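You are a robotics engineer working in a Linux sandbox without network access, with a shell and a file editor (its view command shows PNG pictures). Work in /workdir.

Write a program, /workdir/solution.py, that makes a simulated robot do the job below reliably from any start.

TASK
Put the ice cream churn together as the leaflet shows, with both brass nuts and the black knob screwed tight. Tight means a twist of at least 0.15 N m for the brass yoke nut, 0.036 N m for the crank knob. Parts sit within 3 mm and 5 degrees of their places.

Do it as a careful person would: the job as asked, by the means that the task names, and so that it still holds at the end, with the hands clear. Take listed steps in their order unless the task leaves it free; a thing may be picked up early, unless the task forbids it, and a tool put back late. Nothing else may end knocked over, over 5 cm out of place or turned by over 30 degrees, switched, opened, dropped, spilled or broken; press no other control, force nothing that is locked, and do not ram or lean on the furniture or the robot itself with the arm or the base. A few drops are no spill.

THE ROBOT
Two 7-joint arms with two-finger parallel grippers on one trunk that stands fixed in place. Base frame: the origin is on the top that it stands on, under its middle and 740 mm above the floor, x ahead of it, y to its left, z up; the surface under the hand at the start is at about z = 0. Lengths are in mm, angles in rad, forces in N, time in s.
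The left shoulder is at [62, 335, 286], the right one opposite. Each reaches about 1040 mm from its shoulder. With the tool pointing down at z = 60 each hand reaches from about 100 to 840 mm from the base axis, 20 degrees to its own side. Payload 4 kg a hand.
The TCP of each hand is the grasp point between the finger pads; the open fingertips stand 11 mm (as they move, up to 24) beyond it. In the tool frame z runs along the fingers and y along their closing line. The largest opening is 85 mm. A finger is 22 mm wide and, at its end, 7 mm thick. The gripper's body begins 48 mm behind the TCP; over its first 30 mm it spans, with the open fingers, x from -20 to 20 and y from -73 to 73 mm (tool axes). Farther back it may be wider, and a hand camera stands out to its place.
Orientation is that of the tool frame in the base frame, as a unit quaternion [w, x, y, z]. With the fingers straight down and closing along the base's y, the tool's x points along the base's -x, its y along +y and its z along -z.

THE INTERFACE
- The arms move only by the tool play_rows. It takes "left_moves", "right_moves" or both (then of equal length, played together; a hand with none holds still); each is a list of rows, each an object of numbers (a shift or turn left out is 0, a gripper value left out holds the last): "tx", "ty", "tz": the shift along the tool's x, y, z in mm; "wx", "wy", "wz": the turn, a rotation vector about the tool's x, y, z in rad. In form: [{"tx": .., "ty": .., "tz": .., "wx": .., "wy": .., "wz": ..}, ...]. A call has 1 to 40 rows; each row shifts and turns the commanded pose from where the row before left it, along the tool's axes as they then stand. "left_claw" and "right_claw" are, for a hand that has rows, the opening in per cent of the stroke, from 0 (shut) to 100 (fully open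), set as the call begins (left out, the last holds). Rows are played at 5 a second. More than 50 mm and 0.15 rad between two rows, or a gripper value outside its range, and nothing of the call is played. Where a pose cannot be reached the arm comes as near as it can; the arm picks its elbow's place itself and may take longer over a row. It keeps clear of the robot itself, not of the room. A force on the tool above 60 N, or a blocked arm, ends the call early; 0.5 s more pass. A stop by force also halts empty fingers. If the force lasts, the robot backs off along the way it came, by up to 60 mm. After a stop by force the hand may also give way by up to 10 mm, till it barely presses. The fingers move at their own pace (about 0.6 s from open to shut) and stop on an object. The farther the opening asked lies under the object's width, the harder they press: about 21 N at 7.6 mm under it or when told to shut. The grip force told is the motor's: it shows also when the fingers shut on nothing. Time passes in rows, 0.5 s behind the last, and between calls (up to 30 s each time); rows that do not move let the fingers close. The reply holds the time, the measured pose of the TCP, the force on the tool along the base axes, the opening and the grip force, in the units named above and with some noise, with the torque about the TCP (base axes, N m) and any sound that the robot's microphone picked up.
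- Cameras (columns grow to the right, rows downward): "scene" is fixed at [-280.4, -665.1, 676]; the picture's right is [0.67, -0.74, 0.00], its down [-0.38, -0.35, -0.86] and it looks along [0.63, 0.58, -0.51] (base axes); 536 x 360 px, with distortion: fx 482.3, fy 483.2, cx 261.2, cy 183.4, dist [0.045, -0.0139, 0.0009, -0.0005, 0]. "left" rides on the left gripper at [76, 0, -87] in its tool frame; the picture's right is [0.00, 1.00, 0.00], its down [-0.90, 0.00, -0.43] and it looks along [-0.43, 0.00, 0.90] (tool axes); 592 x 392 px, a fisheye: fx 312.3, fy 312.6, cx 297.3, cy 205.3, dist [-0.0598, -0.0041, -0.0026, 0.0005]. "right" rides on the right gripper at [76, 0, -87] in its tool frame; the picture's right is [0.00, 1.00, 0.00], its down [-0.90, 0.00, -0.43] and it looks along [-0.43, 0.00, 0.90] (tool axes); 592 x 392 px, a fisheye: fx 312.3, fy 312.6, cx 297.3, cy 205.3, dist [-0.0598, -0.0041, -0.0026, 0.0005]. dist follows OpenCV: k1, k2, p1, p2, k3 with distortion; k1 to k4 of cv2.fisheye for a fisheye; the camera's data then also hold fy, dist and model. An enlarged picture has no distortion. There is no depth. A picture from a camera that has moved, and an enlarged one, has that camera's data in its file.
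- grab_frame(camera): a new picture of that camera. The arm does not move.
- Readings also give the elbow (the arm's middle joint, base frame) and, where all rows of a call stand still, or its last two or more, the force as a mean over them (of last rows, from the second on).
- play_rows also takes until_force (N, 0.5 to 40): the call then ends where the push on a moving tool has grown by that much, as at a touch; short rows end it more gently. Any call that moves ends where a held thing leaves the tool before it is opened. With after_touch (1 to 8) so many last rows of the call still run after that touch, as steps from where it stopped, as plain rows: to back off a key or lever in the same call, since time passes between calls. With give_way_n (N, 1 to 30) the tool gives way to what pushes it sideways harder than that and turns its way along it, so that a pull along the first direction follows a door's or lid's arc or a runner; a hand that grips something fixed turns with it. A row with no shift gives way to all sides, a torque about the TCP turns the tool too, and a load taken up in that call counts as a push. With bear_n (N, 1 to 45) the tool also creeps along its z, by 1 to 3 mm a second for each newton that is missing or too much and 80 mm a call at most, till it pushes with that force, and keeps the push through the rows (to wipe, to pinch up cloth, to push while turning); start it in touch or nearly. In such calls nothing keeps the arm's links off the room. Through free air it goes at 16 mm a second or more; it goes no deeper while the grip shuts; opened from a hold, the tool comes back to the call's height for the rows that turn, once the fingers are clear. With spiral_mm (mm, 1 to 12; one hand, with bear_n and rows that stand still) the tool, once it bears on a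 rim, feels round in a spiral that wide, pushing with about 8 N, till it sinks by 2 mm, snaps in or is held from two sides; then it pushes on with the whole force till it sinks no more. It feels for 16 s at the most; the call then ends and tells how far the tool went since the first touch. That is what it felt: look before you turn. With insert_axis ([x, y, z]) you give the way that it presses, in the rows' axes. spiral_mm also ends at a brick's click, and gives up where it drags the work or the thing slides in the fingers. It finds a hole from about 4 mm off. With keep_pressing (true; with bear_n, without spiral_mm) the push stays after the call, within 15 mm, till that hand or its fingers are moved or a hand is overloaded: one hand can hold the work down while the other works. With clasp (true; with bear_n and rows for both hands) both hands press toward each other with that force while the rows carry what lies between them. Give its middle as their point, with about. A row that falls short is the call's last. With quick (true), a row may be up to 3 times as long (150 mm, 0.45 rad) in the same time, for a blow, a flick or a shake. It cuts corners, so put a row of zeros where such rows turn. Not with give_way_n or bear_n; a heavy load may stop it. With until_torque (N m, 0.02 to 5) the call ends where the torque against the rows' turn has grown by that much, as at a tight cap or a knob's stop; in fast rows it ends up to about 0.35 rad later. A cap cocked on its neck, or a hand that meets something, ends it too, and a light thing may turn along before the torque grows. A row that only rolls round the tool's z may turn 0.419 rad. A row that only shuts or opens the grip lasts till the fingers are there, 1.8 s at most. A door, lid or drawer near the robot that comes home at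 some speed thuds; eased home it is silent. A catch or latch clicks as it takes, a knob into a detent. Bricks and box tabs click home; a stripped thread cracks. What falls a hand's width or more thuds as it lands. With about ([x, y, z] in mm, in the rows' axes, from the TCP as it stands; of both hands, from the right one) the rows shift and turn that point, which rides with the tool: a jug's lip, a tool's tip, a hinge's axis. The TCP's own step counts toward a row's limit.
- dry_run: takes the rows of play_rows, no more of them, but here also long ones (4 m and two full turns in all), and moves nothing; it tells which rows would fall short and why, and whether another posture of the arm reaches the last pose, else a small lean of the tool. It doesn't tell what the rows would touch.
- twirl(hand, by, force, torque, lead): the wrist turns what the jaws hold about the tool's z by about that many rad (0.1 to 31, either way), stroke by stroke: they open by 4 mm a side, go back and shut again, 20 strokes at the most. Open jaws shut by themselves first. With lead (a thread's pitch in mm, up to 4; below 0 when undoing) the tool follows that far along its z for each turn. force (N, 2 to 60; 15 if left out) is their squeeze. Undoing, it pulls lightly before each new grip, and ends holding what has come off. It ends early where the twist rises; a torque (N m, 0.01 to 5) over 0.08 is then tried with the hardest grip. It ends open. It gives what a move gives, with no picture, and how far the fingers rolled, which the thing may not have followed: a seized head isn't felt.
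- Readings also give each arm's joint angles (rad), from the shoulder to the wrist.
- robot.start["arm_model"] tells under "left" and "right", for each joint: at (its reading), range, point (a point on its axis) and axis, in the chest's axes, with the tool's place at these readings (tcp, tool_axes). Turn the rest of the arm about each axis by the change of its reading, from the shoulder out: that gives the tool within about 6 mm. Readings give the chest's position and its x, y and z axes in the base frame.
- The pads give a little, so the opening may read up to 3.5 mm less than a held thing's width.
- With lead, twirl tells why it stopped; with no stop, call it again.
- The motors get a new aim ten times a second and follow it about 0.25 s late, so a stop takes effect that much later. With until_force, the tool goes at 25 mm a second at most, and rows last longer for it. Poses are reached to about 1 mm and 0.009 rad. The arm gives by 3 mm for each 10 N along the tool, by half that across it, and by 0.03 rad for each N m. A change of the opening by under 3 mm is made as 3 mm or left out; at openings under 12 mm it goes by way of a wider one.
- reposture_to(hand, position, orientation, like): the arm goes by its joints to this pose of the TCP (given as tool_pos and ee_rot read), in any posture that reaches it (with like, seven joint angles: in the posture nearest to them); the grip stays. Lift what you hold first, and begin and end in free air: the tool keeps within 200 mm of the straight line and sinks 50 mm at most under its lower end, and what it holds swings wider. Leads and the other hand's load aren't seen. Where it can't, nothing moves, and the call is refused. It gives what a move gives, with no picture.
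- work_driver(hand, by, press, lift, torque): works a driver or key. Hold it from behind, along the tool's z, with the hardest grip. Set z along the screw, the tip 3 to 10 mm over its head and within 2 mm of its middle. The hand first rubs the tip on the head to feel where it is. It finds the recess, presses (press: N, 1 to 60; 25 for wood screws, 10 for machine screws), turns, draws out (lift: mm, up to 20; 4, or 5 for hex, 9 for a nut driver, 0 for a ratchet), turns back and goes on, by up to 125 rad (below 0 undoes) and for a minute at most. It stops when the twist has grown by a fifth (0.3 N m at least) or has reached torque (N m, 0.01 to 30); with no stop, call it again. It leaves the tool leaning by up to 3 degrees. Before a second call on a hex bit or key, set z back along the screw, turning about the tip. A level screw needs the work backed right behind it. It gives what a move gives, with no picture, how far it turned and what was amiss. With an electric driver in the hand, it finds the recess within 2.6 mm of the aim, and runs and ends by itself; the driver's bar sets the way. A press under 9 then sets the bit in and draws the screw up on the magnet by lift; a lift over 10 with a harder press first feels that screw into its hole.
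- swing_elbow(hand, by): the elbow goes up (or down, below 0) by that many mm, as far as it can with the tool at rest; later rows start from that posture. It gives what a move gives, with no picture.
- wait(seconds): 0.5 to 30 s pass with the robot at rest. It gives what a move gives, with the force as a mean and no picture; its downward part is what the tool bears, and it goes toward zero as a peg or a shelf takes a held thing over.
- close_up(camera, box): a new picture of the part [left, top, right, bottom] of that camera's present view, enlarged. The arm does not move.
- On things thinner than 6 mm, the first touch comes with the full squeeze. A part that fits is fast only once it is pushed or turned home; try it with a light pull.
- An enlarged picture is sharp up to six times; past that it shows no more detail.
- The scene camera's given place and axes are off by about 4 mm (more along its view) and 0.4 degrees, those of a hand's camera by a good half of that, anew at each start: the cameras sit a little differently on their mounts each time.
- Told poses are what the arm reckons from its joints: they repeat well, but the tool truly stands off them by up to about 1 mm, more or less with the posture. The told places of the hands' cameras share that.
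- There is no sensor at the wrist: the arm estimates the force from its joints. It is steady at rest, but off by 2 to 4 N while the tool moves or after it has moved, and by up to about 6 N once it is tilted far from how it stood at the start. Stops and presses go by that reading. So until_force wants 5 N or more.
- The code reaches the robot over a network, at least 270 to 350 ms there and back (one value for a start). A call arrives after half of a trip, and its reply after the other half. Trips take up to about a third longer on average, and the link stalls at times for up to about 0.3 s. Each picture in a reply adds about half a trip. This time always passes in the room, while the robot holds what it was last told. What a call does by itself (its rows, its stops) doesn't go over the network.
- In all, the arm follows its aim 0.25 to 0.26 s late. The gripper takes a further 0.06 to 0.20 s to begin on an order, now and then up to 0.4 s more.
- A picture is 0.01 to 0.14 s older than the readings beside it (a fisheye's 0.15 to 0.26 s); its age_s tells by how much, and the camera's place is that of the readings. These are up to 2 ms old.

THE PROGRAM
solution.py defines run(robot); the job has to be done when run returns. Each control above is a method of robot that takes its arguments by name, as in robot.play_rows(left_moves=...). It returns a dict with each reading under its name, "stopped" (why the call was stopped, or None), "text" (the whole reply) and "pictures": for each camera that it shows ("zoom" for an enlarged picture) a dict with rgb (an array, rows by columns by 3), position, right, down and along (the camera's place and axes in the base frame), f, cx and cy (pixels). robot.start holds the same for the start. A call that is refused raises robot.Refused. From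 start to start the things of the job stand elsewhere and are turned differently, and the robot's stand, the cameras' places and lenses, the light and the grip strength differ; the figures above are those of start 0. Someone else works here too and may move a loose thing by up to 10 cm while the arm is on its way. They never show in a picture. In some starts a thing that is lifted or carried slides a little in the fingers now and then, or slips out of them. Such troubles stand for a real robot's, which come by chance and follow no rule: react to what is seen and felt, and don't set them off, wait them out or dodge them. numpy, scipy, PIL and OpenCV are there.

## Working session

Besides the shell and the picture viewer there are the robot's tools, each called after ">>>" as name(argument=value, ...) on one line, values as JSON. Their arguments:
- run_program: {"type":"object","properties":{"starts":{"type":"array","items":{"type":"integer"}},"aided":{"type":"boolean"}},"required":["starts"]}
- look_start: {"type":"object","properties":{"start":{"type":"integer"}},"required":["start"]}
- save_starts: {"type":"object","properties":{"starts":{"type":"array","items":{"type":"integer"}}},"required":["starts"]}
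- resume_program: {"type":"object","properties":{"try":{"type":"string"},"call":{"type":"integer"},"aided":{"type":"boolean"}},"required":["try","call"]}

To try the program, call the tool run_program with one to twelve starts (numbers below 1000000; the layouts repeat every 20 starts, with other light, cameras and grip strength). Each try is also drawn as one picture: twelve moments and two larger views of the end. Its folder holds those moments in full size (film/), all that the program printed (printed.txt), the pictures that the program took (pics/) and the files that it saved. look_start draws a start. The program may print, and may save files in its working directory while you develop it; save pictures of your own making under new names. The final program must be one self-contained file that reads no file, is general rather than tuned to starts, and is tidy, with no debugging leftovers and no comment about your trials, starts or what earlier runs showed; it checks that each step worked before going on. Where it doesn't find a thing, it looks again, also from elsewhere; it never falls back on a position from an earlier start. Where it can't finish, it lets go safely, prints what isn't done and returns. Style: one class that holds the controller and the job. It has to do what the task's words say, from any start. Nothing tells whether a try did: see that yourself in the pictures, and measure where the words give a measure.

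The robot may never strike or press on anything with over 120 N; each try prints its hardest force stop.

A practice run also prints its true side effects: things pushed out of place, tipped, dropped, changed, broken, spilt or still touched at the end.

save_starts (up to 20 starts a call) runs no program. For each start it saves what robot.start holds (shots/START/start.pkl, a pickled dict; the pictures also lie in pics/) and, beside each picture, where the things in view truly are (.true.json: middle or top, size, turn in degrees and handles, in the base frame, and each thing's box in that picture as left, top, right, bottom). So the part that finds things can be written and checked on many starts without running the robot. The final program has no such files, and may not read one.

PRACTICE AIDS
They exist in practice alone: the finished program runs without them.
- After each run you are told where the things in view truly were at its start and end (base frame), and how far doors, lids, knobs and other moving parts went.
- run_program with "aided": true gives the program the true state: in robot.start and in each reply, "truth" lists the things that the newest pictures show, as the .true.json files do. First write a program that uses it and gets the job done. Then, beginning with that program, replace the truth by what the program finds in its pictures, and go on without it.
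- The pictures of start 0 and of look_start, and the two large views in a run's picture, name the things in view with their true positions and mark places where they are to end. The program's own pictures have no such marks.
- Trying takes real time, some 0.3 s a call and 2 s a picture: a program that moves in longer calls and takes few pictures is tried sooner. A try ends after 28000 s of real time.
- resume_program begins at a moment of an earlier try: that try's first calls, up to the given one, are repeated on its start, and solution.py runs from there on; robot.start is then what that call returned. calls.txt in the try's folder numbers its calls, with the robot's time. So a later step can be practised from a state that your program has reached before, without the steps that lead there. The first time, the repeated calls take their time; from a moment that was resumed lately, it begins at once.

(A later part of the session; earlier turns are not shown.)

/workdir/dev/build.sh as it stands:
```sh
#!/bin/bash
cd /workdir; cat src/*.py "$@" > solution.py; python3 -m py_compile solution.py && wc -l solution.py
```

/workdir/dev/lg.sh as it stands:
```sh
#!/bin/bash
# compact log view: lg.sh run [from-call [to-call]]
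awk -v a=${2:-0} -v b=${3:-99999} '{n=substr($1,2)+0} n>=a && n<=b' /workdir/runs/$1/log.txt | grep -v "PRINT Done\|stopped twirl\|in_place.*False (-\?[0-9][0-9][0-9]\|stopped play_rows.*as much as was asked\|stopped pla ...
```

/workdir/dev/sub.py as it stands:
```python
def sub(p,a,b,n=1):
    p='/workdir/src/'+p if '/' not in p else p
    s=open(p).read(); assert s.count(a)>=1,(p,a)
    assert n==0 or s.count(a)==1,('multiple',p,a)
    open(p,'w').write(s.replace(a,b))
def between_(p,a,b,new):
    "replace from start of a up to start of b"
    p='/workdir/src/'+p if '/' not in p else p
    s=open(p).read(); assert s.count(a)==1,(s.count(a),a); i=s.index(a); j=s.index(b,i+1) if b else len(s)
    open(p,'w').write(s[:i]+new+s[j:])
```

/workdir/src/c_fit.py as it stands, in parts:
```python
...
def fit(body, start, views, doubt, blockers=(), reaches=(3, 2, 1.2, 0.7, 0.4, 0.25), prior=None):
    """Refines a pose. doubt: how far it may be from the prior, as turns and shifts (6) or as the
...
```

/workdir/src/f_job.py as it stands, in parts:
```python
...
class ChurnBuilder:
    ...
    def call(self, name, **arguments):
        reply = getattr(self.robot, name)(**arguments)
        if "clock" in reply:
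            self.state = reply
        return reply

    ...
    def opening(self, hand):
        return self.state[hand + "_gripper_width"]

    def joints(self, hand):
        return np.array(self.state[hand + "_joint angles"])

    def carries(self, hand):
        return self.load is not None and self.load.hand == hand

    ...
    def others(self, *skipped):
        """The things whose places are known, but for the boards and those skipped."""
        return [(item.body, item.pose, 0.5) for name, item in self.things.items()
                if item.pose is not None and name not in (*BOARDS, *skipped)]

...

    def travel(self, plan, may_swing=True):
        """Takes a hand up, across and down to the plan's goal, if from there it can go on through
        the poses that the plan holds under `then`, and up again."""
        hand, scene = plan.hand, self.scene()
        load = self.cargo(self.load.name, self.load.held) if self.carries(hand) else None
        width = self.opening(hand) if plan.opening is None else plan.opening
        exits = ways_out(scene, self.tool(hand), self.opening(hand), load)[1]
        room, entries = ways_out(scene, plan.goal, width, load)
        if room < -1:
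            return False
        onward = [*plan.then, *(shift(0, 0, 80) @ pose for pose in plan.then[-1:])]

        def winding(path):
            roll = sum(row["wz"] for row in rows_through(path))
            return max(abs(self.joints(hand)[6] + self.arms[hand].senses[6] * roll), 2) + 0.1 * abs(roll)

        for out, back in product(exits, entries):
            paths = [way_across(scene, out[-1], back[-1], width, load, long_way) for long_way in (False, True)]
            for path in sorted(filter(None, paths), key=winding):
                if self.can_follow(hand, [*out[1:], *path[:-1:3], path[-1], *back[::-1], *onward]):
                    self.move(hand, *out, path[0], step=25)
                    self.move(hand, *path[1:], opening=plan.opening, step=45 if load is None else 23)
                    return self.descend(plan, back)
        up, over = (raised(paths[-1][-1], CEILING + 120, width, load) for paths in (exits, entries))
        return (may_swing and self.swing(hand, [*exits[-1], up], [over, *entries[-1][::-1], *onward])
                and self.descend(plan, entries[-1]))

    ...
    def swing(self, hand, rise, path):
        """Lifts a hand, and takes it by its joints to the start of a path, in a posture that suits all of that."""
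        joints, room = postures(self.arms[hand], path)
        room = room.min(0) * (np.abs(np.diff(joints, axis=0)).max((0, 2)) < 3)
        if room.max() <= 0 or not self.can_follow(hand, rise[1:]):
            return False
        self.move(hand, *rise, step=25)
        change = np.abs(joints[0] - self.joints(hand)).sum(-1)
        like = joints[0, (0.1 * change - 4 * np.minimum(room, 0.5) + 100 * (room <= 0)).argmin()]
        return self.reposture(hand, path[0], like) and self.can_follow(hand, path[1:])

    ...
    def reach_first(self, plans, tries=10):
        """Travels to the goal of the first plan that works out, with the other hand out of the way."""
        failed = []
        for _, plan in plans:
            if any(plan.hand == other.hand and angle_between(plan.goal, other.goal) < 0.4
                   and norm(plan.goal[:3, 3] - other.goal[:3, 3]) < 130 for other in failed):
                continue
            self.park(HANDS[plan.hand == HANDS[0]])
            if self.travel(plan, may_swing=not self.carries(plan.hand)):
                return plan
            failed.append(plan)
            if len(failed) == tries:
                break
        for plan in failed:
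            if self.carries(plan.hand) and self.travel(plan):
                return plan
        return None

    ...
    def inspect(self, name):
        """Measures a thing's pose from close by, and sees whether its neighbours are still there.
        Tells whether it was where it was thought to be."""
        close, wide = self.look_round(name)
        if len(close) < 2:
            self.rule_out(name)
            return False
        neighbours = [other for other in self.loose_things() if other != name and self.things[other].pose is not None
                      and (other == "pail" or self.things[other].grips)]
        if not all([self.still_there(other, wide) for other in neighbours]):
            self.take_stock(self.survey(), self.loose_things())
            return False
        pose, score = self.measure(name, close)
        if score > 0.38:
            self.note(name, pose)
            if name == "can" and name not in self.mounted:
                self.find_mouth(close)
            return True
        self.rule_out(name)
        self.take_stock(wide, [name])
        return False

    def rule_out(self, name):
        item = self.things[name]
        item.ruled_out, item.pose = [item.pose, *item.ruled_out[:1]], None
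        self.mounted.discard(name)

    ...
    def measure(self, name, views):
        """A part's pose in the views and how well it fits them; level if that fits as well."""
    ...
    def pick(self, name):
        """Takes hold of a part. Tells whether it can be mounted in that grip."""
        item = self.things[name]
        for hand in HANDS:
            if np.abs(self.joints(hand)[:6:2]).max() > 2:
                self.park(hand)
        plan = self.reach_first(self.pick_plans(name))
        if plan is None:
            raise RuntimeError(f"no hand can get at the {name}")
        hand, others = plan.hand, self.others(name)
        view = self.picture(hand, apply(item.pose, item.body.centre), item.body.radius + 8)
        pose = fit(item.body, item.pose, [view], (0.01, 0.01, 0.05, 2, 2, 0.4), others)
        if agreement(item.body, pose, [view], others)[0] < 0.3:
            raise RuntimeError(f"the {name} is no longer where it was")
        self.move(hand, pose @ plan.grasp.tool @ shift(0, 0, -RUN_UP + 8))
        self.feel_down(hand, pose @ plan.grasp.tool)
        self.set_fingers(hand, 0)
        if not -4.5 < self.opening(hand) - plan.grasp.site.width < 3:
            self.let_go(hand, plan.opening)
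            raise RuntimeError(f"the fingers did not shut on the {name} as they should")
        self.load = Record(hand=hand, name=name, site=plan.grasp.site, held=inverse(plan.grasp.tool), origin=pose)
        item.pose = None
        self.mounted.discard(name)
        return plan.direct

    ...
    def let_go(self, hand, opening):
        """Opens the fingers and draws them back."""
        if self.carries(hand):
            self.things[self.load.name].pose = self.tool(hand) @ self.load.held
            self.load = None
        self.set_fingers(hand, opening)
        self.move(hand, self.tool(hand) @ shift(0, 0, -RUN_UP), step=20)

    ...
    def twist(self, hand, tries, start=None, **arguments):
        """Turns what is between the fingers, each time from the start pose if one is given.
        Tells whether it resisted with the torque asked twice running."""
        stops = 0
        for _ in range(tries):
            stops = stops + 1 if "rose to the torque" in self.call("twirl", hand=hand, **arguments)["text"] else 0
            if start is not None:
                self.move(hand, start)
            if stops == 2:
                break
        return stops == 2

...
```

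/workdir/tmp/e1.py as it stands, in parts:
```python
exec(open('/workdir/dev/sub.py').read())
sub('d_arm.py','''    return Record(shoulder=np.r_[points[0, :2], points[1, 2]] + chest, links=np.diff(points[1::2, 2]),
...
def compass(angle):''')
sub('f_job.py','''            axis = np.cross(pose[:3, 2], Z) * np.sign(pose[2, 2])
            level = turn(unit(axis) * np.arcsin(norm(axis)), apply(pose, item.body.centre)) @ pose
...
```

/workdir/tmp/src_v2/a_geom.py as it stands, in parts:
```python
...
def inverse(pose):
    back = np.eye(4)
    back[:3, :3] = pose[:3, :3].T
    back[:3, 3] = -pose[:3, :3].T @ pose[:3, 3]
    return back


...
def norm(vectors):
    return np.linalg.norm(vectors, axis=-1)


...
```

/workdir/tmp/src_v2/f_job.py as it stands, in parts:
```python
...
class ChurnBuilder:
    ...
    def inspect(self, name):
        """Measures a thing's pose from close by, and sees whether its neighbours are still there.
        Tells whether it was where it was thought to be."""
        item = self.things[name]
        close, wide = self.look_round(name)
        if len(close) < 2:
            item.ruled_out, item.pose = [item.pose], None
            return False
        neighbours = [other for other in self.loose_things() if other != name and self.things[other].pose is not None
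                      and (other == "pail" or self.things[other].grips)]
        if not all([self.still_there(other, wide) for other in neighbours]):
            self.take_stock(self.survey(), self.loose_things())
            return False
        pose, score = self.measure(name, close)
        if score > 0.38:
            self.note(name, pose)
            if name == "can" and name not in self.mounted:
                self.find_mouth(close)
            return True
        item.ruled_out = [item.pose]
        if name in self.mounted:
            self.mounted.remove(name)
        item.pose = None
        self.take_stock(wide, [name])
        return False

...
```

```bash
cd /workdir; cat src/cs_search.py; W=200 dev/lg.sh 035_start15 430 830 | cut -c1-190
```

```text
# ---------------------------------------------------------------- searching the table

CELL, LEVEL, WAYS = 2.0, 4.0, 8


def table_edges(view, half=320):
    """The view's edges laid on the table's plane round the camera, one map for each direction,
    and a last map that tells how much each cell counts."""
    eye = view.pose[:3, 3]
    steps = np.arange(-half, half + 1.0)
    x, y = np.meshgrid(steps, steps, indexing="ij")
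    points = np.stack([eye[0] + x, eye[1] + y, 0 * x], -1)
    pixels = project(view, points.reshape(-1, 3)).reshape(*x.shape, 2)
    flat = sample(view.image, pixels)
    dx, dy = np.gradient(flat, axis=(0, 1))
    double = ((dx + 1j * dy) ** 2).sum(-1)
    rise, angle = np.sqrt(np.abs(double)), np.angle(double) / 2
    here, across = np.stack([y, x], -1) + half, np.stack([np.sin(angle), np.cos(angle)], -1)
    ridge = (rise >= sample(rise, here + across)) & (rise >= sample(rise, here - across))
    clear = ridge * rise ** 2 / (rise ** 2 + view.noise ** 2)
    weight = np.exp(-(x ** 2 + y ** 2) / (0.45 * eye[2]) ** 2) * in_picture(view, pixels)
    for body, pose, _ in view.blockers:
        back = inverse(pose)
        free = ~hidden(body.solids, apply(back, points[::8, ::8].reshape(-1, 3)), apply(back, eye), 2)
        weight *= cv2.resize(free.reshape(x[::8, ::8].shape).astype(float), x.shape)
    maps = []
    for way in range(WAYS):
        fits = clear * np.maximum(np.cos(2 * (angle - way * np.pi / WAYS)), 0) ** 3
        fits = cv2.GaussianBlur(cv2.dilate(fits.astype(np.float32), np.ones((3, 3))), (0, 0), 1.0)
        maps.append((fits - 0.8 * cv2.GaussianBlur(fits, (0, 0), 6)) * weight)
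    return np.array([*maps, weight], np.float32)[:, ::2, ::2].copy()


def edge_volume(views, top=170):
    """Edge strength by height, direction and place: where the views agree there is a real edge."""
    eyes = np.array([view.pose[:3, 3] for view in views])
    low = eyes[:, :2].min(0) - 260
    rows, columns = np.ceil((eyes[:, :2].max(0) + 280 - low) / CELL).astype(int)
    maps = [table_edges(view) for view in views]
    levels = []
    for z in np.arange(0, top, LEVEL):
        total = np.zeros((WAYS + 1, rows, columns), np.float32)
        for eye, layers in zip(eyes, maps):
            scale = 1 - z / eye[2]
            row, column = (eye[:2] - low) / CELL - scale * (len(layers[0]) // 2)
            warp = np.array([[scale, 0, column], [0, scale, row]])
            total += [cv2.warpAffine(layer, warp, (columns, rows)) for layer in layers]
        levels.append((100 * total[:-1] / (total[-1] + 0.25)).astype(np.int8))
    return Record(levels=levels, low=low)


def template(body, pose, count=80):
    """Evenly spread samples of the level edges that a shape shows from above, and their normals' angles."""
    eye = apply(inverse(pose), (0, 0, 700))
    front = np.einsum("nkj,nj->nk", body.normals, eye - body.points) > 0
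    points, tangents = apply(pose, body.points), body.tangents @ pose[:3, :3].T
    shown = (front[:, 0] != front[:, 1]) | (body.sharp & front[:, 0])
    shown &= ~hidden(body.solids, body.points, eye, -0.15) & (points[:, 2] < 165)
    lengths = np.cumsum(shown * body.lengths * norm(tangents[:, :2]) ** 3)
    index = np.searchsorted(lengths, (np.arange(count) + 0.5) / count * lengths[-1])
    return points[index], np.arctan2(-tangents[index, 0], tangents[index, 1])


def proposals(volume, item, count):
    """The likeliest (strength, pose) of a thing on the table: its rests, turned and shifted all over."""
    rows, columns = volume.levels[0].shape[1:]
    found = []
    for rest in item.rests:
        points, angles = template(item.body, rest)
        levels = np.clip(np.round(points[:, 2] / LEVEL).astype(int), 0, len(volume.levels) - 1)
        sweep = item.period if abs(rest[2, 2]) > 0.999 else 2 * np.pi
        turns = max(1, int(sweep * min(norm(points[:, :2]).max(), 200) / 4))
        best, best_yaw = np.zeros((rows, columns), np.int16), np.zeros((rows, columns), np.float32)
        for yaw in np.linspace(0, sweep, turns, endpoint=False):
            cells = np.round(apply(turn(Z * yaw), points)[:, :2] / CELL).astype(int)
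            ways = np.round((angles + yaw) / np.pi * WAYS).astype(int) % WAYS
            score = np.zeros_like(best)
            for level, way, (i, j) in zip(levels, ways, cells):
                layer = volume.levels[level][way, max(i, 0):rows + min(i, 0), max(j, 0):columns + min(j, 0)]
                score[max(-i, 0):rows - max(i, 0), max(-j, 0):columns - max(j, 0)] += layer
            best_yaw[score > best] = yaw
            np.maximum(best, score, out=best)
        for i, j in zip(*np.nonzero((best == maximum_filter(best, 9)) & (best > best.max() * 0.4))):
            place = volume.low + np.array([i, j]) * CELL
            found.append((best[i, j] / 100 / len(points), upright((*place, 0), best_yaw[i, j]) @ rest))
    return sorted(found, key=lambda entry: -entry[0])[:count]


def overlap(body, pose, others):
    """The share of a shape's surface that lies in or on other shapes."""
    points = apply(pose, body.cloud[::len(body.cloud) // 150 + 1])
    inside = np.zeros(len(points), bool)
    for other, where, _ in others:
        if norm(apply(where, other.centre) - apply(pose, body.centre)) < other.radius + body.radius:
            local = apply(inverse(where), points)
            for piece in other.solids:
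                inside |= (local @ piece.planes[:, :3].T + piece.planes[:, 3]).max(1) < 1.5
    return inside.mean()


def alike(body, pose, other):
    """Whether a shape lies in about the same place and the same way up at both poses."""
    return norm(apply(pose, body.centre) - apply(other, body.centre)) < 8 and pose[:3, 2] @ other[:3, 2] > 0.9


def colour_of(body, pose, views):
    """Tells "black" if the middle of a thing is far darker than the rest, "brass" if it lacks blue."""
    points = apply(pose, 0.3 * body.centre + 0.7 * body.cloud[::len(body.cloud) // 60 + 1])
    shades = [np.median(sample(view.image, project(view, points)[None])[0], axis=0)
              / np.median(view.image[::9, ::9].max(-1)) for view in views]
    red, _, blue = np.transpose(shades)
    return "black" if np.median(red) < 0.45 else "brass" if (blue / red).min() < 0.42 else None


def with_lugs(pose, views):
    """A pose of the pail, turned if the views show its red lugs elsewhere."""
    lugs = [(x, y, LUG_TOP) for x in (-97, -79, 79, 97) for y in range(-12, 13, 3)]
    poses = [pose @ turn(Z * spin * DEG) for spin in range(180)]
    points = np.array([apply(turned, lugs) for turned in poses])
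    redness = np.zeros(len(poses))
    for view in views:
        pixels = project(view, points.reshape(-1, 3)).reshape(len(poses), -1, 2)
        red, green, _ = np.moveaxis(sample(view.image, pixels), -1, 0)
        redness += (in_picture(view, pixels) & (red > 1.6 * green + 10)).mean(1)
    return poses[redness.argmax()] if redness.max() > 1.3 * redness[0] + 0.3 else pose


def search(volume, views, item, others, boards, tries=14):
    """The pose of a thing that the views bear out best, clear of the others, and how well they do."""
    body = item.body
    doubt = (0.15, 0.15, 0.15, 4, 4, 5) if item.grips else (0.002, 0.002, 0.1, 3, 3, 0.5)
    best, best_score = None, 0.0
    for strength, pose in proposals(volume, item, 300):
        if tries == 0 or overlap(body, pose, others) > 0.3 or any(alike(body, pose, p) for p in item.ruled_out):
            continue
        tries -= 1
        middle = apply(pose, body.centre)
        near = sorted(views, key=lambda view: norm(view.pose[:2, 3] - middle[:2]))
        near = [view for view in near if len(visible_edges(body, pose, view, others)) > 12]
        near = near[:4 if item.grips else 6]
        if len(near) < 2:
            continue
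        pose = fit(body, pose, near, doubt, others)
        corners = apply(pose, body.corners)
        foot = (corners[:, 2] - ground(boards, corners, -4)).min()
        score = (strength + agreement(body, pose, near, others)[0]) * (overlap(body, pose, others) < 0.3)
        score *= 1 if -5 < foot < 14 else 0.5
        if item.colour and colour_of(body, pose, near) != item.colour:
            score *= 0.7
        if score > best_score:
            best, best_score = pose, score
    return best, best_score


[431 701s]  sight_seat -> (276.1,-62.6,136.0 l0.0 h23) [276.1 -62.6 136. ] [('0.61', '(276.1,-62.6,-0.1 l0.0 h0)')]
[433 703s]  look_in_hand -> change 1.3 score 0.73 first 0.72 (277.2,-62.1,163.9 l0.4 h82) err[0.2 0.9 0.4] t0 y28.0 w 26.5
[436 709s]  let_go first nut (276.1,-62.6,136.6 l0.3 h83) F [-0.3, 2.4, -0.6]
[438 712s] locate first nut
[454 731s]  wound right [ 0.1  1.1 -2.   1.8  1.   1.8  2.6]
[457 733s]  measure -> first nut (276.1,-62.4,137.2 l0.0 h84) 0.61 err[0.1 1.6 0.7] t0 y29.0
[457 733s] in_place -> first nut True (-88.2,-0.2,137.2 l0.0 h61)
[457 733s] tighten_nut first nut
[457 733s]  spin_down first nut
[460 746s]   reposture right [-1.9  0.3 -1.6  1.5  0.3  1.6 -0.2] like [-0.8  0.  -0.   1.5 -0.   1.5  0.2]
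[461 751s]   reposture -> True [-0.9  0.1 -0.2  1.5  0.   1.6  0.2]
[465 760s]   reach left (276.1,-62.4,183.6 l180.0 h30) [ 0.6  0.6 -0.8  1.7  0.5  1.1 -2. ]
[527 950s]  locate first nut
[546 975s]   follow_pail True (357.4,-28.2,0.0 l0.0 h23) -> (357.9,-29.9,0.0 l0.0 h22) 0.76 err[0.9 0.1 0. ] t0 y22.0 3 t1.4
[546 975s]   measure -> first nut (276.3,-63.3,130.5 l0.0 h84) 0.66 err[0.3 0.7 1. ] t0 y19.0
[546 975s]  in_place -> first nut True (-88.2,-0.1,130.5 l0.0 h61)
[550 986s]  reach left (276.3,-63.3,158.5 l180.0 h-143) [ 1.5  0.5  0.6  1.7 -0.4  1.   1.8]
[551 998s]  twirl fingers rolled: 0.035 | strokes: 2 | stopped: the twist at the wrist rose to the torque asked for
[553 1012s]  twirl fingers rolled: 0.209 | strokes: 2 | stopped: the twist at the wrist rose to the torque asked for
[556 1016s] locate first nut
[575 1046s]  measure -> first nut (276.0,-63.2,130.6 l0.0 h82) 0.67 err[1.  0.8 1.1] t0 y6.0
[575 1046s] in_place -> first nut True (-88.2,0.0,130.6 l0.0 h60)
[575 1046s] STEP 7 tighten ('second nut',)
[575 1046s] locate second nut
[595 1080s]  measure -> second nut (345.4,118.3,9.0 l0.0 h-0) 0.64 err[ 0.4  0.3 -0.5] t0 y-13.0
[595 1080s] in_place -> second nut False (44.5,142.4,9.0 l0.0 h-22)
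[595 1080s] pick second nut
[599 1098s]  reach left (345.4,118.3,69.3 l180.0 h131) pitch 0 direct True open 43 w 27.2 [ 1.3  0.7  1.   2.2 -0.9  0.8 -2. ]
[604 1105s] pick -> True w 26.9 ag 0.70
[604 1105s] insert second nut
[605 1105s]  dry left (row 5: joint 6, 7 at its end; short by 18.0 mm and 0.14 rad; another posture of the arm reaches the last pose)
[610 1121s]  reach left (439.0,2.6,189.3 l180.0 h-161) [ 0.8  0.6  0.1  1.5 -0.   1.1  2.1]
[617 1128s]  sight_seat -> (439.2,2.9,136.0 l0.0 h22) [439.2   2.9 136. ] [('0.63', '(439.1,2.9,0.1 l0.0 h0)')]
[619 1130s]  look_in_hand -> change 0.7 score 0.72 first 0.72 (439.6,3.2,164.2 l0.1 h66) err[0.6 0.2 0.7] t0 y55.0 w 26.9
[622 1136s]  let_go second nut (439.6,3.1,136.3 l0.3 h67) F [1.0, 2.6, 0.7]
[624 1139s] locate second nut
[643 1169s]  measure -> second nut (439.3,2.7,136.9 l0.0 h69) 0.62 err[0.3 0.7 0.4] t0 y56.0
[643 1169s] in_place -> second nut True (88.2,0.1,136.9 l0.0 h47)
[643 1169s] tighten_nut second nut
[643 1169s]  spin_down second nut
[647 1183s]   reach left (439.3,2.8,183.2 l180.0 h120) [ 1.3  0.8  1.2  1.5 -0.7  1.3 -2.2]
[693 1353s]  locate second nut
[712 1377s]   measure -> second nut (439.4,3.1,130.8 l0.0 h69) 0.67 err[0.4 0.1 1.3] t0 y46.0
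[712 1377s]  in_place -> second nut True (88.2,0.0,130.8 l0.0 h47)
[716 1388s]  reach left (439.4,3.1,158.8 l180.0 h-143) [ 1.   0.6  0.5  1.6 -0.3  1.1  2.1]
[717 1401s]  twirl fingers rolled: 0.279 | strokes: 2 | stopped: the twist at the wrist rose to the torque asked for
[719 1414s]  twirl fingers rolled: 0.017 | strokes: 2 | stopped: the twist at the wrist rose to the torque asked for
[722 1418s] locate second nut
[741 1448s]  measure -> second nut (439.4,3.3,130.6 l0.0 h71) 0.68 err[0.4 0.3 1.1] t0 y23.0
[741 1448s] in_place -> second nut True (88.2,0.1,130.6 l0.0 h50)
[741 1448s] STEP 8 tighten ('first nut',)
[741 1448s] locate first nut
[759 1477s]  measure -> first nut (276.0,-62.8,131.0 l0.0 h81) 0.67 err[-0.   0.2  1.5] t0 y6.0
[759 1477s] in_place -> first nut True (-88.1,0.0,131.0 l0.0 h59)
[759 1477s] tighten_nut first nut
[763 1488s]  reach left (276.0,-62.8,159.0 l180.0 h-143) [ 1.4  0.5  0.5  1.7 -0.3  1.   1.7]
[764 1500s]  twirl fingers rolled: 0.035 | strokes: 2 | stopped: the twist at the wrist rose to the torque asked for
[766 1513s]  twirl fingers rolled: 0.035 | strokes: 2 | stopped: the twist at the wrist rose to the torque asked for
[769 1517s] locate first nut
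[788 1547s]  measure -> first nut (276.1,-62.6,130.5 l0.0 h81) 0.67 err[0.1 0.4 1. ] t0 y4.0
[788 1547s] in_place -> first nut True (-88.2,-0.0,130.5 l0.0 h59)
[788 1547s] STEP 9 mount ('crank',)
[788 1547s] locate crank
[791 1557s]  reposture left [ 1.2 -0.5  1.3  1.6  0.5  1.7 -0.4] like [-0.8  0.  -0.   1.5  0.   1.5  0.2]
[792 1563s]  reposture -> True [-0.5  0.   0.3  1.6 -0.   1.5  0.3]
[810 1590s]  measure -> crank (430.6,-225.7,9.0 l0.0 h23) 0.63 err[0.8 1.  0. ] t0 y23.0
[810 1590s] in_place -> crank False (-5.6,-209.0,9.0 l0.0 h1)
[810 1590s] pick crank
[814 1603s]  reach right (430.6,-225.7,69.4 l180.0 h-157) pitch 0 direct True open 40 w 23.6 [ 0.5  0.6  0.3  2.  -0.2  0.6 -2.8]
[819 1609s] pick -> True w 24.1 ag 0.64
[819 1609s] insert crank
[824 1620s]  reach right (356.3,-27.9,228.4 l180.0 h-173) [ 1.7  0.8  1.6  1.7 -0.8  1.5 -3. ]
```

```bash
cd /workdir; cp -r src tmp/src_v3; cat > tmp/ed.py <<'EOF'
exec(open('/workdir/dev/sub.py').read())
F='f_job.py'
sub(F,'''    def travel(self, plan, may_swing=True):''','''    def travel(self, plan, by_rows=True, by_joints=True):''')
sub(F,'''        for out, back in product(exits, entries):
''','''        for out, back in product(exits, entries) if by_rows else ():
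''')
sub(F,'''        return (may_swing and self.swing(''','''        return (by_joints and self.swing(''')
sub(F,'''self.travel(plan, may_swing=not self.carries(plan.hand))''','''self.travel(plan, by_joints=not self.carries(plan.hand))''')
sub(F,'''        change = np.abs(joints[0] - self.joints(hand)).sum(-1)
        like = joints[0, (0.1 * change - 4 * np.minimum(room, 0.5) + 100 * (room <= 0)).argmin()]
''','''        cost = 0.1 * np.abs(joints[0] - self.joints(hand)).sum(-1) + norm(joints[0, :, :6:2])
        like = joints[0, (cost - 4 * np.minimum(room, 0.5) + 100 * (room <= 0)).argmin()]
''')
sub(F,'''        pose, score = self.measure(name, close)
        if score > 0.38:''','''        if name in self.mounted:
            self.anchor(close, wide)
        pose, score = self.measure(name, close)
        if score > 0.38:''')
sub(F,'''    def rule_out(self, name):''','''    def anchor(self, close, wide):
        """Corrects each close view's pose by where the wide view taken with it shows the pail."""
        pail = self.things["pail"]
        for near, far in zip(close, wide):
            seen = fit(pail.body, pail.pose, [far], (0.01, 0.01, 0.01, 2, 2, 2), self.others("pail"))
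            near.pose = pail.pose @ inverse(seen) @ near.pose

    def rule_out(self, name):''')
sub(F,'''        if plan is None:
            raise RuntimeError("no hand has room to turn there")
        return plan
''','''        if plan is not None:
            first, second = self.joints(plan.hand)[:2]
            cramped = abs(first) > 1.8 or second < 0    # the elbow is swung toward the trunk
            if not cramped or self.travel(plan, by_rows=False) or self.travel(plan):
                return plan
        raise RuntimeError("no hand has room to turn there")
''')
sub(F,'''            stops = stops + 1 if "rose to the torque" in self.call("twirl", hand=hand, **arguments)["text"] else 0
''','''            stopped = self.call("twirl", hand=hand, **arguments)["stopped"]
            if stopped and "rose to the torque" not in stopped:
                self.let_go(hand, 38 if self.opening(hand) > 15 else 0)
                raise RuntimeError(f"the turning was cut short: {stopped}")
            stops = stops + 1 if stopped else 0
''')
EOF
python3 tmp/ed.py; grep -n "may_swing" src/*.py dev/inst.py; dev/build.sh dev/inst.py
```

```text
2013 solution.py
```

```bash
cd /workdir; cat > tmp/ed.py <<'EOF'
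exec(open('/workdir/dev/sub.py').read())
F='f_job.py'
sub(F,'''            cramped = abs(first) > 1.8 or second < 0    # the elbow is swung toward the trunk
            if not cramped or''','''            elbow_near_trunk = abs(first) > 1.8 or second < 0
            if not elbow_near_trunk or''')
EOF
python3 tmp/ed.py; dev/build.sh dev/inst.py
```

```text
2013 solution.py
```

>>> run_program(starts=[9,18,21,32,28,26], aided=true)

```text
start 9: the program ran to its end; ended at 2177 s after 1058 calls; force stops 0; side effects: none; picture: runs/039_start9/film.png
truly, at the start (base frame, mm): ice cream pail middle [279.0, 62.0, 72.0], turned 156.0 degrees; cream can middle [370.0, 380.0, 63.0], turned -92.0 degrees; ice cream dasher middle [153.0, 233.0, 92.0], turned -157.0 degrees; can cover middle [192.0, 328.0, 21.0], turned -150.0 degrees; churn yoke middle [246.0, -287.0, 23.0], turned 173.0 degrees; ice cream crank middle [351.0, -80.0, 30.0], turned -172.0 degrees; brass yoke nut middle [268.0, 263.0, 18.0], turned 95.0 degrees; brass yoke nut middle [262.0, -174.0, 18.0], turned -41.0 degrees; crank knob middle [164.0, -211.0, 24.0], turned -69.0 degrees; churn leaflet middle [515.0, 60.0, 133.0], turned -90.0 degrees; right churn board middle [253.0, -180.0, 5.0], turned -88.0 degrees; left churn board middle [262.0, 291.0, 5.0], turned -93.0 degrees
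truly, at the end (base frame, mm): ice cream pail middle [278.0, 101.0, 72.0], turned 111.0 degrees; cream can middle [278.0, 100.0, 68.0], turned -113.0 degrees; ice cream dasher middle [278.0, 100.0, 101.0], turned 163.0 degrees; can cover middle [278.0, 101.0, 128.0], turned 164.0 degrees; churn yoke middle [279.0, 101.0, 142.0], turned 111.0 degrees; ice cream crank middle [351.0, -80.0, 30.0], turned -172.0 degrees; brass yoke nut middle [246.0, 183.0, 139.0], turned 156.0 degrees; brass yoke nut middle [310.0, 19.0, 138.0], turned -50.0 degrees; crank knob middle [164.0, -211.0, 24.0], turned -69.0 degrees; small yellow t-shirt middle [383.0, 530.0, 38.0], its own corners (two of the hem, then the upper outer ends) [[383.0, 518.0, 27.0], [397.0, 536.0, 5.0], [324.0, 552.0, 5.0], [465.0, 570.0, 7.0]], the middle of its top edge [390.0, 591.0, 5.0], 18% lying open; ironing basket middle [380.0, 537.0, 23.0], turned 0.0 degrees
Setback: the can slipped out of the fingers.
Setback: the dasher did not go home.
Setback: the cover is no longer where it was.
Setback: the turning was cut short: the grip shut on nothing.
Setback: the turning was cut short: the grip shut on nothing.
Setback: the turning was cut short: the grip shut on nothing.
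Setback: the turning was cut short: the grip shut on nothing.
Setback: the turning was cut short: the grip shut on nothing.
Not done: screw on the second nut; screw on the first nut; mount the crank; screw on the knob; set the crank across the yoke.
calls 1058 clock 2176.8 real 1396

start 18: the program ran to its end; ended at 2349 s after 1107 calls; force stops 0; side effects: none; picture: runs/039_start18/film.png
truly, at the start (base frame, mm): ice cream pail middle [270.0, 62.0, 72.0], turned 76.0 degrees; cream can middle [457.0, 360.0, 63.0], turned -89.0 degrees; ice cream dasher middle [140.0, 261.0, 25.0], turned 90.0 degrees; can cover middle [359.0, 380.0, 21.0], turned -50.0 degrees; churn yoke middle [357.0, -235.0, 27.0], turned 0.0 degrees; ice cream crank middle [394.0, -145.0, 30.0], turned 0.0 degrees; brass yoke nut middle [345.0, 266.0, 18.0], turned 5.0 degrees; brass yoke nut middle [382.0, -101.0, 18.0], turned -97.0 degrees; crank knob middle [272.0, -154.0, 24.0], turned 11.0 degrees; left churn board middle [355.0, 295.0, 5.0], turned -90.0 degrees; right churn board middle [355.0, -175.0, 5.0], turned -90.0 degrees; small yellow t-shirt middle [483.0, 529.0, 38.0], its own corners (two of the hem, then the upper outer ends) [[483.0, 518.0, 27.0], [497.0, 536.0, 5.0], [424.0, 552.0, 5.0], [565.0, 570.0, 7.0]], the middle of its top edge [490.0, 591.0, 5.0], 18% lying open; churn leaflet middle [593.0, 91.0, 133.0], turned -90.0 degrees; ironing basket middle [480.0, 537.0, 23.0], turned 0.0 degrees
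truly, at the end (base frame, mm): ice cream pail middle [270.0, 62.0, 72.0], turned 75.0 degrees; cream can middle [270.0, 61.0, 68.0], turned -88.0 degrees; ice cream dasher middle [271.0, 62.0, 102.0], turned 157.0 degrees; can cover middle [270.0, 62.0, 128.0], turned -50.0 degrees; churn yoke middle [271.0, 62.0, 142.0], turned 75.0 degrees; ice cream crank middle [298.0, 55.0, 180.0], turned -15.0 degrees; brass yoke nut middle [293.0, 146.0, 138.0], turned -41.0 degrees; brass yoke nut middle [247.0, -23.0, 138.0], turned -145.0 degrees; crank knob middle [271.0, 62.0, 186.0], turned 109.0 degrees; small yellow t-shirt middle [483.0, 529.0, 38.0], its own corners (two of the hem, then the upper outer ends) [[483.0, 518.0, 27.0], [497.0, 536.0, 5.0], [424.0, 552.0, 5.0], [565.0, 570.0, 7.0]], the middle of its top edge [490.0, 591.0, 5.0], 18% lying open; ironing basket middle [480.0, 537.0, 23.0], turned 0.0 degrees
The churn is put together.
calls 1107 clock 2348.9 real 1529

start 21: the program ran to its end; ended at 2391 s after 1125 calls; force stops 0; side effects: none; picture: runs/039_start21/film.png
truly, at the start (base frame, mm): ice cream pail middle [212.0, 7.0, 72.0], turned -161.0 degrees; cream can middle [310.0, 269.0, 63.0], turned 20.0 degrees; ice cream dasher middle [432.0, 188.0, 77.0], turned -84.0 degrees; can cover middle [169.0, 299.0, 21.0], turned -108.0 degrees; churn yoke middle [306.0, -290.0, 23.0], turned -178.0 degrees; ice cream crank middle [382.0, -194.0, 21.0], turned 88.0 degrees; brass yoke nut middle [242.0, 162.0, 18.0], turned 6.0 degrees; brass yoke nut middle [184.0, -134.0, 18.0], turned -19.0 degrees; crank knob middle [222.0, -224.0, 24.0], turned 79.0 degrees; churn leaflet middle [516.0, 10.0, 133.0],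 turned -90.0 degrees; right churn board middle [254.0, -222.0, 5.0], turned -91.0 degrees; left churn board middle [255.0, 245.0, 5.0], turned -90.0 degrees
truly, at the end (base frame, mm): ice cream pail middle [212.0, 7.0, 72.0], turned -161.0 degrees; cream can middle [212.0, 7.0, 68.0], turned 21.0 degrees; ice cream dasher middle [213.0, 7.0, 102.0], turned 13.0 degrees; can cover middle [212.0, 7.0, 128.0], turned -91.0 degrees; churn yoke middle [212.0, 7.0, 142.0], turned -161.0 degrees; ice cream crank middle [204.0, 33.0, 180.0], turned 109.0 degrees; brass yoke nut middle [296.0, 35.0, 138.0], turned 6.0 degrees; brass yoke nut middle [129.0, -21.0, 138.0], turned -56.0 degrees; crank knob middle [213.0, 7.0, 186.0], turned -91.0 degrees; small yellow t-shirt middle [383.0, 480.0, 38.0], its own corners (two of the hem, then the upper outer ends) [[383.0, 468.0, 27.0], [397.0, 486.0, 5.0], [324.0, 502.0, 5.0], [465.0, 520.0, 7.0]], the middle of its top edge [390.0, 541.0, 5.0], 18% lying open; ironing basket middle [380.0, 487.0, 23.0], turned 0.0 degrees
Setback: the first nut is no longer where it was.
The churn is put together.
calls 1125 clock 2391.0 real 1586

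start 32: the program ran to its end; ended at 2327 s after 1049 calls; force stops 0; side effects: none; picture: runs/039_start32/film.png
truly, at the start (base frame, mm): ice cream pail middle [193.0, 87.0, 72.0], turned -9.0 degrees; cream can middle [325.0, 314.0, 63.0], turned -136.0 degrees; ice cream dasher middle [358.0, 103.0, 19.0], turned 0.0 degrees; can cover middle [219.0, 346.0, 21.0], turned -87.0 degrees; churn yoke middle [260.0, -255.0, 27.0], turned -3.0 degrees; ice cream crank middle [348.0, -163.0, 30.0], turned 150.0 degrees; brass yoke nut middle [201.0, 254.0, 18.0], turned -177.0 degrees; brass yoke nut middle [205.0, -95.0, 18.0], turned 167.0 degrees; crank knob middle [232.0, -195.0, 24.0], turned -48.0 degrees; churn leaflet middle [515.0, 60.0, 133.0], turned -90.0 degrees; left churn board middle [266.0, 303.0, 5.0], turned -87.0 degrees; right churn board middle [261.0, -195.0, 5.0], turned -93.0 degrees; small yellow t-shirt middle [383.0, 529.0, 38.0], its own corners (two of the hem, then the upper outer ends) [[383.0, 518.0, 27.0], [397.0, 536.0, 5.0], [324.0, 552.0, 5.0], [465.0, 570.0, 7.0]], the middle of its top edge [390.0, 591.0, 5.0], 18% lying open; ironing basket middle [380.0, 537.0, 23.0], turned 0.0 degrees
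truly, at the end (base frame, mm): ice cream pail middle [193.0, 87.0, 72.0], turned -9.0 degrees; cream can middle [193.0, 87.0, 68.0], turned -129.0 degrees; ice cream dasher middle [194.0, 87.0, 102.0], turned -104.0 degrees; can cover middle [193.0, 87.0, 128.0], turned -82.0 degrees; churn yoke middle [193.0, 87.0, 142.0], turned -9.0 degrees; ice cream crank middle [198.0, 114.0, 180.0], turned 81.0 degrees; brass yoke nut middle [106.0, 100.0, 138.0], turned 176.0 degrees; brass yoke nut middle [280.0, 73.0, 138.0], turned 98.0 degrees; crank knob middle [194.0, 87.0, 186.0], turned 7.0 degrees; small yellow t-shirt middle [383.0, 529.0, 38.0], its own corners (two of the hem, then the upper outer ends) [[383.0, 518.0, 27.0], [397.0, 536.0, 5.0], [324.0, 552.0, 5.0], [465.0, 570.0, 7.0]], the middle of its top edge [390.0, 591.0, 5.0], 18% lying open; ironing basket middle [380.0, 537.0, 23.0], turned 0.0 degrees
The churn is put together.
calls 1049 clock 2326.7 real 1483

start 28: the program ran to its end; ended at 2343 s after 1051 calls; force stops 0; side effects: none; picture: runs/039_start28/film.png
truly, at the start (base frame, mm): ice cream pail middle [160.0, 55.0, 72.0], turned 84.0 degrees; cream can middle [357.0, 381.0, 63.0], turned 93.0 degrees; ice cream dasher middle [302.0, 220.0, 92.0], turned 9.0 degrees; can cover middle [188.0, 352.0, 21.0], turned -59.0 degrees; churn yoke middle [323.0, -283.0, 23.0], turned 61.0 degrees; ice cream crank middle [299.0, -104.0, 30.0], turned 76.0 degrees; brass yoke nut middle [239.0, 235.0, 18.0], turned 20.0 degrees; brass yoke nut middle [172.0, -112.0, 18.0], turned -113.0 degrees; crank knob middle [216.0, -187.0, 24.0], turned -72.0 degrees; churn leaflet middle [502.0, 97.0, 133.0], turned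 -90.0 degrees; left churn board middle [255.0, 295.0, 5.0], turned -90.0 degrees; small yellow t-shirt middle [383.0, 529.0, 38.0], its own corners (two of the hem, then the upper outer ends) [[383.0, 518.0, 27.0], [397.0, 536.0, 5.0], [324.0, 552.0, 5.0], [465.0, 570.0, 7.0]], the middle of its top edge [390.0, 591.0, 5.0], 18% lying open; right churn board middle [255.0, -182.0, 5.0], turned -90.0 degrees; ironing basket middle [380.0, 537.0, 23.0], turned 0.0 degrees
truly, at the end (base frame, mm): ice cream pail middle [160.0, 56.0, 72.0], turned 84.0 degrees; cream can middle [160.0, 55.0, 68.0], turned 89.0 degrees; ice cream dasher middle [160.0, 55.0, 102.0], turned -103.0 degrees; can cover middle [160.0, 55.0, 128.0], turned -53.0 degrees; churn yoke middle [160.0, 55.0, 142.0], turned 84.0 degrees; ice cream crank middle [187.0, 52.0, 180.0], turned -7.0 degrees; brass yoke nut middle [169.0, 143.0, 138.0], turned -74.0 degrees; brass yoke nut middle [150.0, -32.0, 138.0], turned -55.0 degrees; crank knob middle [160.0, 55.0, 186.0], turned -40.0 degrees; small yellow t-shirt middle [383.0, 529.0, 38.0], its own corners (two of the hem, then the upper outer ends) [[383.0, 518.0, 27.0], [397.0, 536.0, 5.0], [324.0, 552.0, 5.0], [465.0, 570.0, 7.0]], the middle of its top edge [390.0, 591.0, 5.0], 18% lying open; ironing basket middle [380.0, 537.0, 23.0], turned 0.0 degrees
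The churn is put together.
calls 1051 clock 2343.1 real 1532

start 26: the program ran to its end; ended at 1093 s after 2071 calls; force stops 0; side effects: ic can is still touched; picture: runs/039_start26/film.png
truly, at the start (base frame, mm): ice cream pail middle [353.0, 65.0, 72.0], turned -177.0 degrees; cream can middle [546.0, 335.0, 28.0], turned -80.0 degrees; ice cream dasher middle [379.0, 373.0, 92.0], turned 33.0 degrees; can cover middle [261.0, 236.0, 21.0], turned -100.0 degrees; churn yoke middle [430.0, -248.0, 23.0], turned -24.0 degrees; ice cream crank middle [391.0, -136.0, 30.0], turned 0.0 degrees; brass yoke nut middle [337.0, 276.0, 18.0], turned 129.0 degrees; brass yoke nut middle [281.0, -153.0, 18.0], turned 168.0 degrees; crank knob middle [362.0, -21.0, 15.0], turned -165.0 degrees; left churn board middle [355.0, 295.0, 5.0], turned -90.0 degrees; churn leaflet middle [615.0, 60.0, 133.0], turned -90.0 degrees; right churn board middle [352.0, -166.0, 5.0], turned -90.0 degrees; small yellow t-shirt middle [483.0, 529.0, 38.0], its own corners (two of the hem, then the upper outer ends) [[483.0, 518.0, 27.0], [497.0, 536.0, 5.0], [424.0, 552.0, 5.0], [565.0, 570.0, 7.0]], the middle of its top edge [490.0, 591.0, 5.0], 18% lying open
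truly, at the end (base frame, mm): ice cream pail middle [353.0, 65.0, 72.0], turned -177.0 degrees; cream can middle [546.0, 334.0, 29.0], turned -80.0 degrees; ice cream dasher middle [379.0, 373.0, 92.0], turned 33.0 degrees; can cover middle [261.0, 236.0, 21.0], turned -100.0 degrees; churn yoke middle [430.0, -248.0, 23.0], turned -24.0 degrees; ice cream crank middle [391.0, -136.0, 30.0], turned 0.0 degrees; brass yoke nut middle [337.0, 276.0, 18.0], turned 129.0 degrees; brass yoke nut middle [281.0, -153.0, 18.0], turned 168.0 degrees; crank knob middle [362.0, -21.0, 15.0], turned -165.0 degrees; small yellow t-shirt middle [483.0, 529.0, 38.0], its own corners (two of the hem, then the upper outer ends) [[483.0, 518.0, 27.0], [497.0, 536.0, 5.0], [424.0, 552.0, 5.0], [565.0, 570.0, 7.0]], the middle of its top edge [490.0, 591.0, 5.0], 18% lying open; ironing basket middle [480.0, 537.0, 23.0], turned 0.0 degrees; left churn board middle [355.0, 295.0, 5.0], turned -90.0 degrees; churn leaflet middle [615.0, 60.0, 133.0], turned -90.0 degrees
Setback: there is no place to put the can down.
Setback: there is no place to put the can down.
Setback: there is no place to put the can down.
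Setback: there is no place to put the can down.
Setback: there is no place to put the can down.
Setback: there is no place to put the can down.
Setback: there is no place to put the can down.
Setback: there is no place to put the can down.
Not done: mount the can; mount the dasher; mount the cover; mount the yoke; screw on the first nut; screw on the second nut; screw on the first nut; mount the crank; screw on the knob; set the crank across the yoke.
calls 2071 clock 278.3 real 1603
```

```bash
cd /workdir; W=190 dev/lg.sh 039_start9 700 | grep -v "TRUTH moved \(cream\|ice cream d\|can c\|churn y\)" | head -70
```

```text
[708 1272s]   measure -> first nut (358.8,24.9,130.3 l0.0 h51) 0.67 err[-0.2 -0.1  0.8] t0 y2.0
[708 1272s]  in_place -> first nut True (88.2,0.1,130.3 l0.0 h76)
[712 1288s]  reach right (358.8,24.9,158.3 l180.0 h-10) [ 0.5  0.6 -0.6  1.7  0.4  1.  -1.4]
[713 1301s]  twirl fingers rolled: 0.035 | strokes: 2 | stopped: the twist at the wrist rose to the torque asked for
[715 1314s]  twirl fingers rolled: 0.035 | strokes: 2 | stopped: the twist at the wrist rose to the torque asked for
[718 1318s] locate first nut
[737 1339s]  measure -> first nut (358.9,24.7,130.4 l0.0 h53) 0.67 err[-0.1 -0.3  0.9] t0 y-6.0
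[737 1339s] in_place -> first nut True (88.2,0.1,130.4 l0.0 h78)
[737 1339s] STEP 7 tighten ('second nut',)
[737 1339s] locate second nut
[740 1353s]  reposture right [-1.9  0.3 -1.5  1.5  0.3  1.6 -0.1] like [-0.8  0.   0.   1.5 -0.   1.5  0.2]
[741 1357s]  reposture -> True [-0.9  0.  -0.1  1.5  0.   1.6  0.2]
[759 1381s]  measure -> second nut (268.0,263.1,9.0 l0.0 h1) 0.65 err[ 0.   0.1 -0.5] t0 y95.0
[759 1381s] in_place -> second nut False (-95.2,177.6,9.0 l0.0 h26)
[759 1381s] pick second nut
[763 1395s]  reach left (280.5,258.1,69.5 l165.0 h-22) pitch -15 direct True open 43 w 27.2 [-0.   0.5 -0.5  2.3  0.4  0.7 -0.4]
[768 1402s] pick -> True w 26.6 ag 0.67
[768 1402s] insert second nut
[773 1412s]  reach left (203.3,97.9,190.7 l165.0 h-18) [ 0.2  0.3 -0.8  2.   0.1  1.1 -0.8]
[780 1419s]  sight_seat -> (199.6,99.1,136.0 l0.0 h-25) [199.6  99.1 136. ] [('0.61', '(199.6,99.1,0.3 l0.0 h0)')]
[782 1421s]  look_in_hand -> change 1.2 score 0.77 first 0.76 (199.2,99.5,164.4 l0.7 h4) err[0.2 0.4 0.9] t1 y100.0 w 26.6
[785 1427s]  let_go second nut (199.9,99.4,136.3 l0.1 h5) F [-1.3, -1.0, 0.5]
[787 1430s] locate second nut
[806 1456s]  measure -> second nut (200.3,99.1,136.4 l0.0 h4) 0.63 err[ 0.3  0.1 -0.1] t0 y100.0
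[806 1456s] in_place -> second nut True (-88.2,-0.2,136.4 l0.0 h29)
[806 1456s] tighten_nut second nut
[806 1456s]  spin_down second nut
[810 1465s]   dry right (row 11: the arm would meet the robot's body; short by 0.0 mm and 0.157 rad; another posture of the arm reaches the last pose)
[814 1478s]   reach right (200.3,99.1,182.8 l180.0 h-120) [ 0.6  0.7 -1.   1.7  0.6  1.2  2.4]
[860 1647s]  locate second nut
[864 1657s]   reposture right [-1.8  0.5 -1.8  1.5  0.5  1.7 -0.4] like [-0.8  0.   0.   1.5 -0.   1.5  0.2]
[865 1663s]   reposture -> True [-0.9  0.  -0.1  1.5  0.   1.5  0.2]
[883 1689s]   measure -> second nut (200.6,100.1,130.5 l0.0 h3) 0.64 err[0.6 0.1 1. ] t0 y88.0
[883 1689s]  in_place -> second nut True (-88.3,-0.2,130.5 l0.0 h29)
[890 1709s]  reach right (200.6,100.1,158.5 l180.0 h-10) [-1.2 -0.8 -2.   1.7 -0.8  1.2 -0.7]
[892 1712s]  reposture right [-1.2 -0.6 -1.9  1.2 -0.6  1.7 -1. ] like [ 1.   0.4 -0.5  1.2  0.2  1.6 -1.7]
[893 1712s]   REFUSED reposture_to it found no way there; nothing moved
[893 1712s]  reposture -> False [-1.2 -0.6 -1.9  1.2 -0.6  1.7 -1. ]
[898 1758s]  TRUTH moved ice cream pail [280.0, 62.0, 72.0] -> [275.0, 72.0, 72.0] tilt 0
[898 1758s]  twirl fingers rolled: 0.017 | strokes: 1 | stopped: the grip shut on nothing
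[900 1760s]  !! tighten_nut the turning was cut short: the grip shut on nothing
[900 1760s] PRINT Setback: the turning was cut short: the grip shut on nothing.
[900 1760s] locate second nut
[904 1764s]  wound right [-1.5 -0.4 -2.5  1.5 -0.3  1.3  0.6]
[910 1772s]  wound right [-1.6 -0.4 -2.6  1.5 -0.2  1.3  2.2]
[919 1784s]  follow_pail True (280.4,62.3,0.0 l0.0 h-25) -> (274.9,71.8,0.0 l0.0 h-35) 0.78 err[-0.1 -0.2 -0. ] t0 y145.0 3 t1.7
[919 1784s]  measure -> second nut (202.7,122.4,130.4 l0.0 h-5) 0.66 err[-0.3  0.4 -0.1] t0 y106.0
[919 1784s] in_place -> second nut True (-88.2,-0.1,130.4 l0.0 h30)
[919 1784s] tighten_nut second nut
[923 1796s]  reach right (202.7,122.4,158.4 l180.0 h-20) [-1.3 -0.7 -2.1  1.6 -0.7  1.2 -1. ]
[925 1800s]  reposture right [-1.3 -0.6 -2.   1.1 -0.5  1.7 -1.2] like [ 1.   0.5 -0.5  1.1  0.2  1.6 -1.8]
[926 1800s]   REFUSED reposture_to it found no way there; nothing moved
[926 1800s]  reposture -> False [-1.3 -0.6 -2.   1.1 -0.5  1.7 -1.2]
[931 1842s]  TRUTH moved ice cream pail [275.0, 72.0, 72.0] -> [275.0, 81.0, 72.0] tilt 0
[931 1842s]  twirl fingers rolled: 0.14 | strokes: 1 | stopped: the grip shut on nothing
[933 1844s]  !! tighten_nut the turning was cut short: the grip shut on nothing
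[933 1844s] PRINT Setback: the turning was cut short: the grip shut on nothing.
[933 1844s] clear_hands
[937 1851s]  reposture right [-1.8  0.7 -1.9  1.5  0.6  1.8 -0.6] like [-0.8  0.   0.   1.5 -0.   1.5  0.2]
[938 1857s]  reposture -> True [-0.9  0.  -0.1  1.5  0.   1.5  0.2]
[938 1857s] locate second nut
[956 1883s]  follow_pail True (274.9,71.8,0.0 l0.0 h-35) -> (275.6,81.5,0.0 l0.0 h-46) 0.73 err[ 0.6  0.5 -0. ] t0 y135.0 3 t2.0
[956 1883s]  measure -> second nut (213.6,144.4,131.0 l0.0 h-14) 0.57 err[0.6 0.4 0.5] t0 y148.0
[956 1883s] in_place -> second nut True (-88.3,-0.5,131.0 l0.0 h32)
[956 1883s] tighten_nut second nut
[963 1904s]  reach right (213.6,144.4,159.0 l180.0 h-31) [-1.3 -0.8 -2.1  1.5 -0.7  1.3 -1.2]
[965 1907s]  reposture right [-1.4 -0.7 -2.   1.  -0.6  1.8 -1.4] like [ 1.3  0.5 -0.   1.  -0.   1.6 -1.8]
[966 1907s]   REFUSED reposture_to it found no way there; nothing moved
[966 1907s]  reposture -> False [-1.4 -0.7 -2.   1.  -0.6  1.8 -1.4]
[971 1952s]  TRUTH moved ice cream pail [275.0, 81.0, 72.0] -> [275.0, 88.0, 72.0] tilt 0
```

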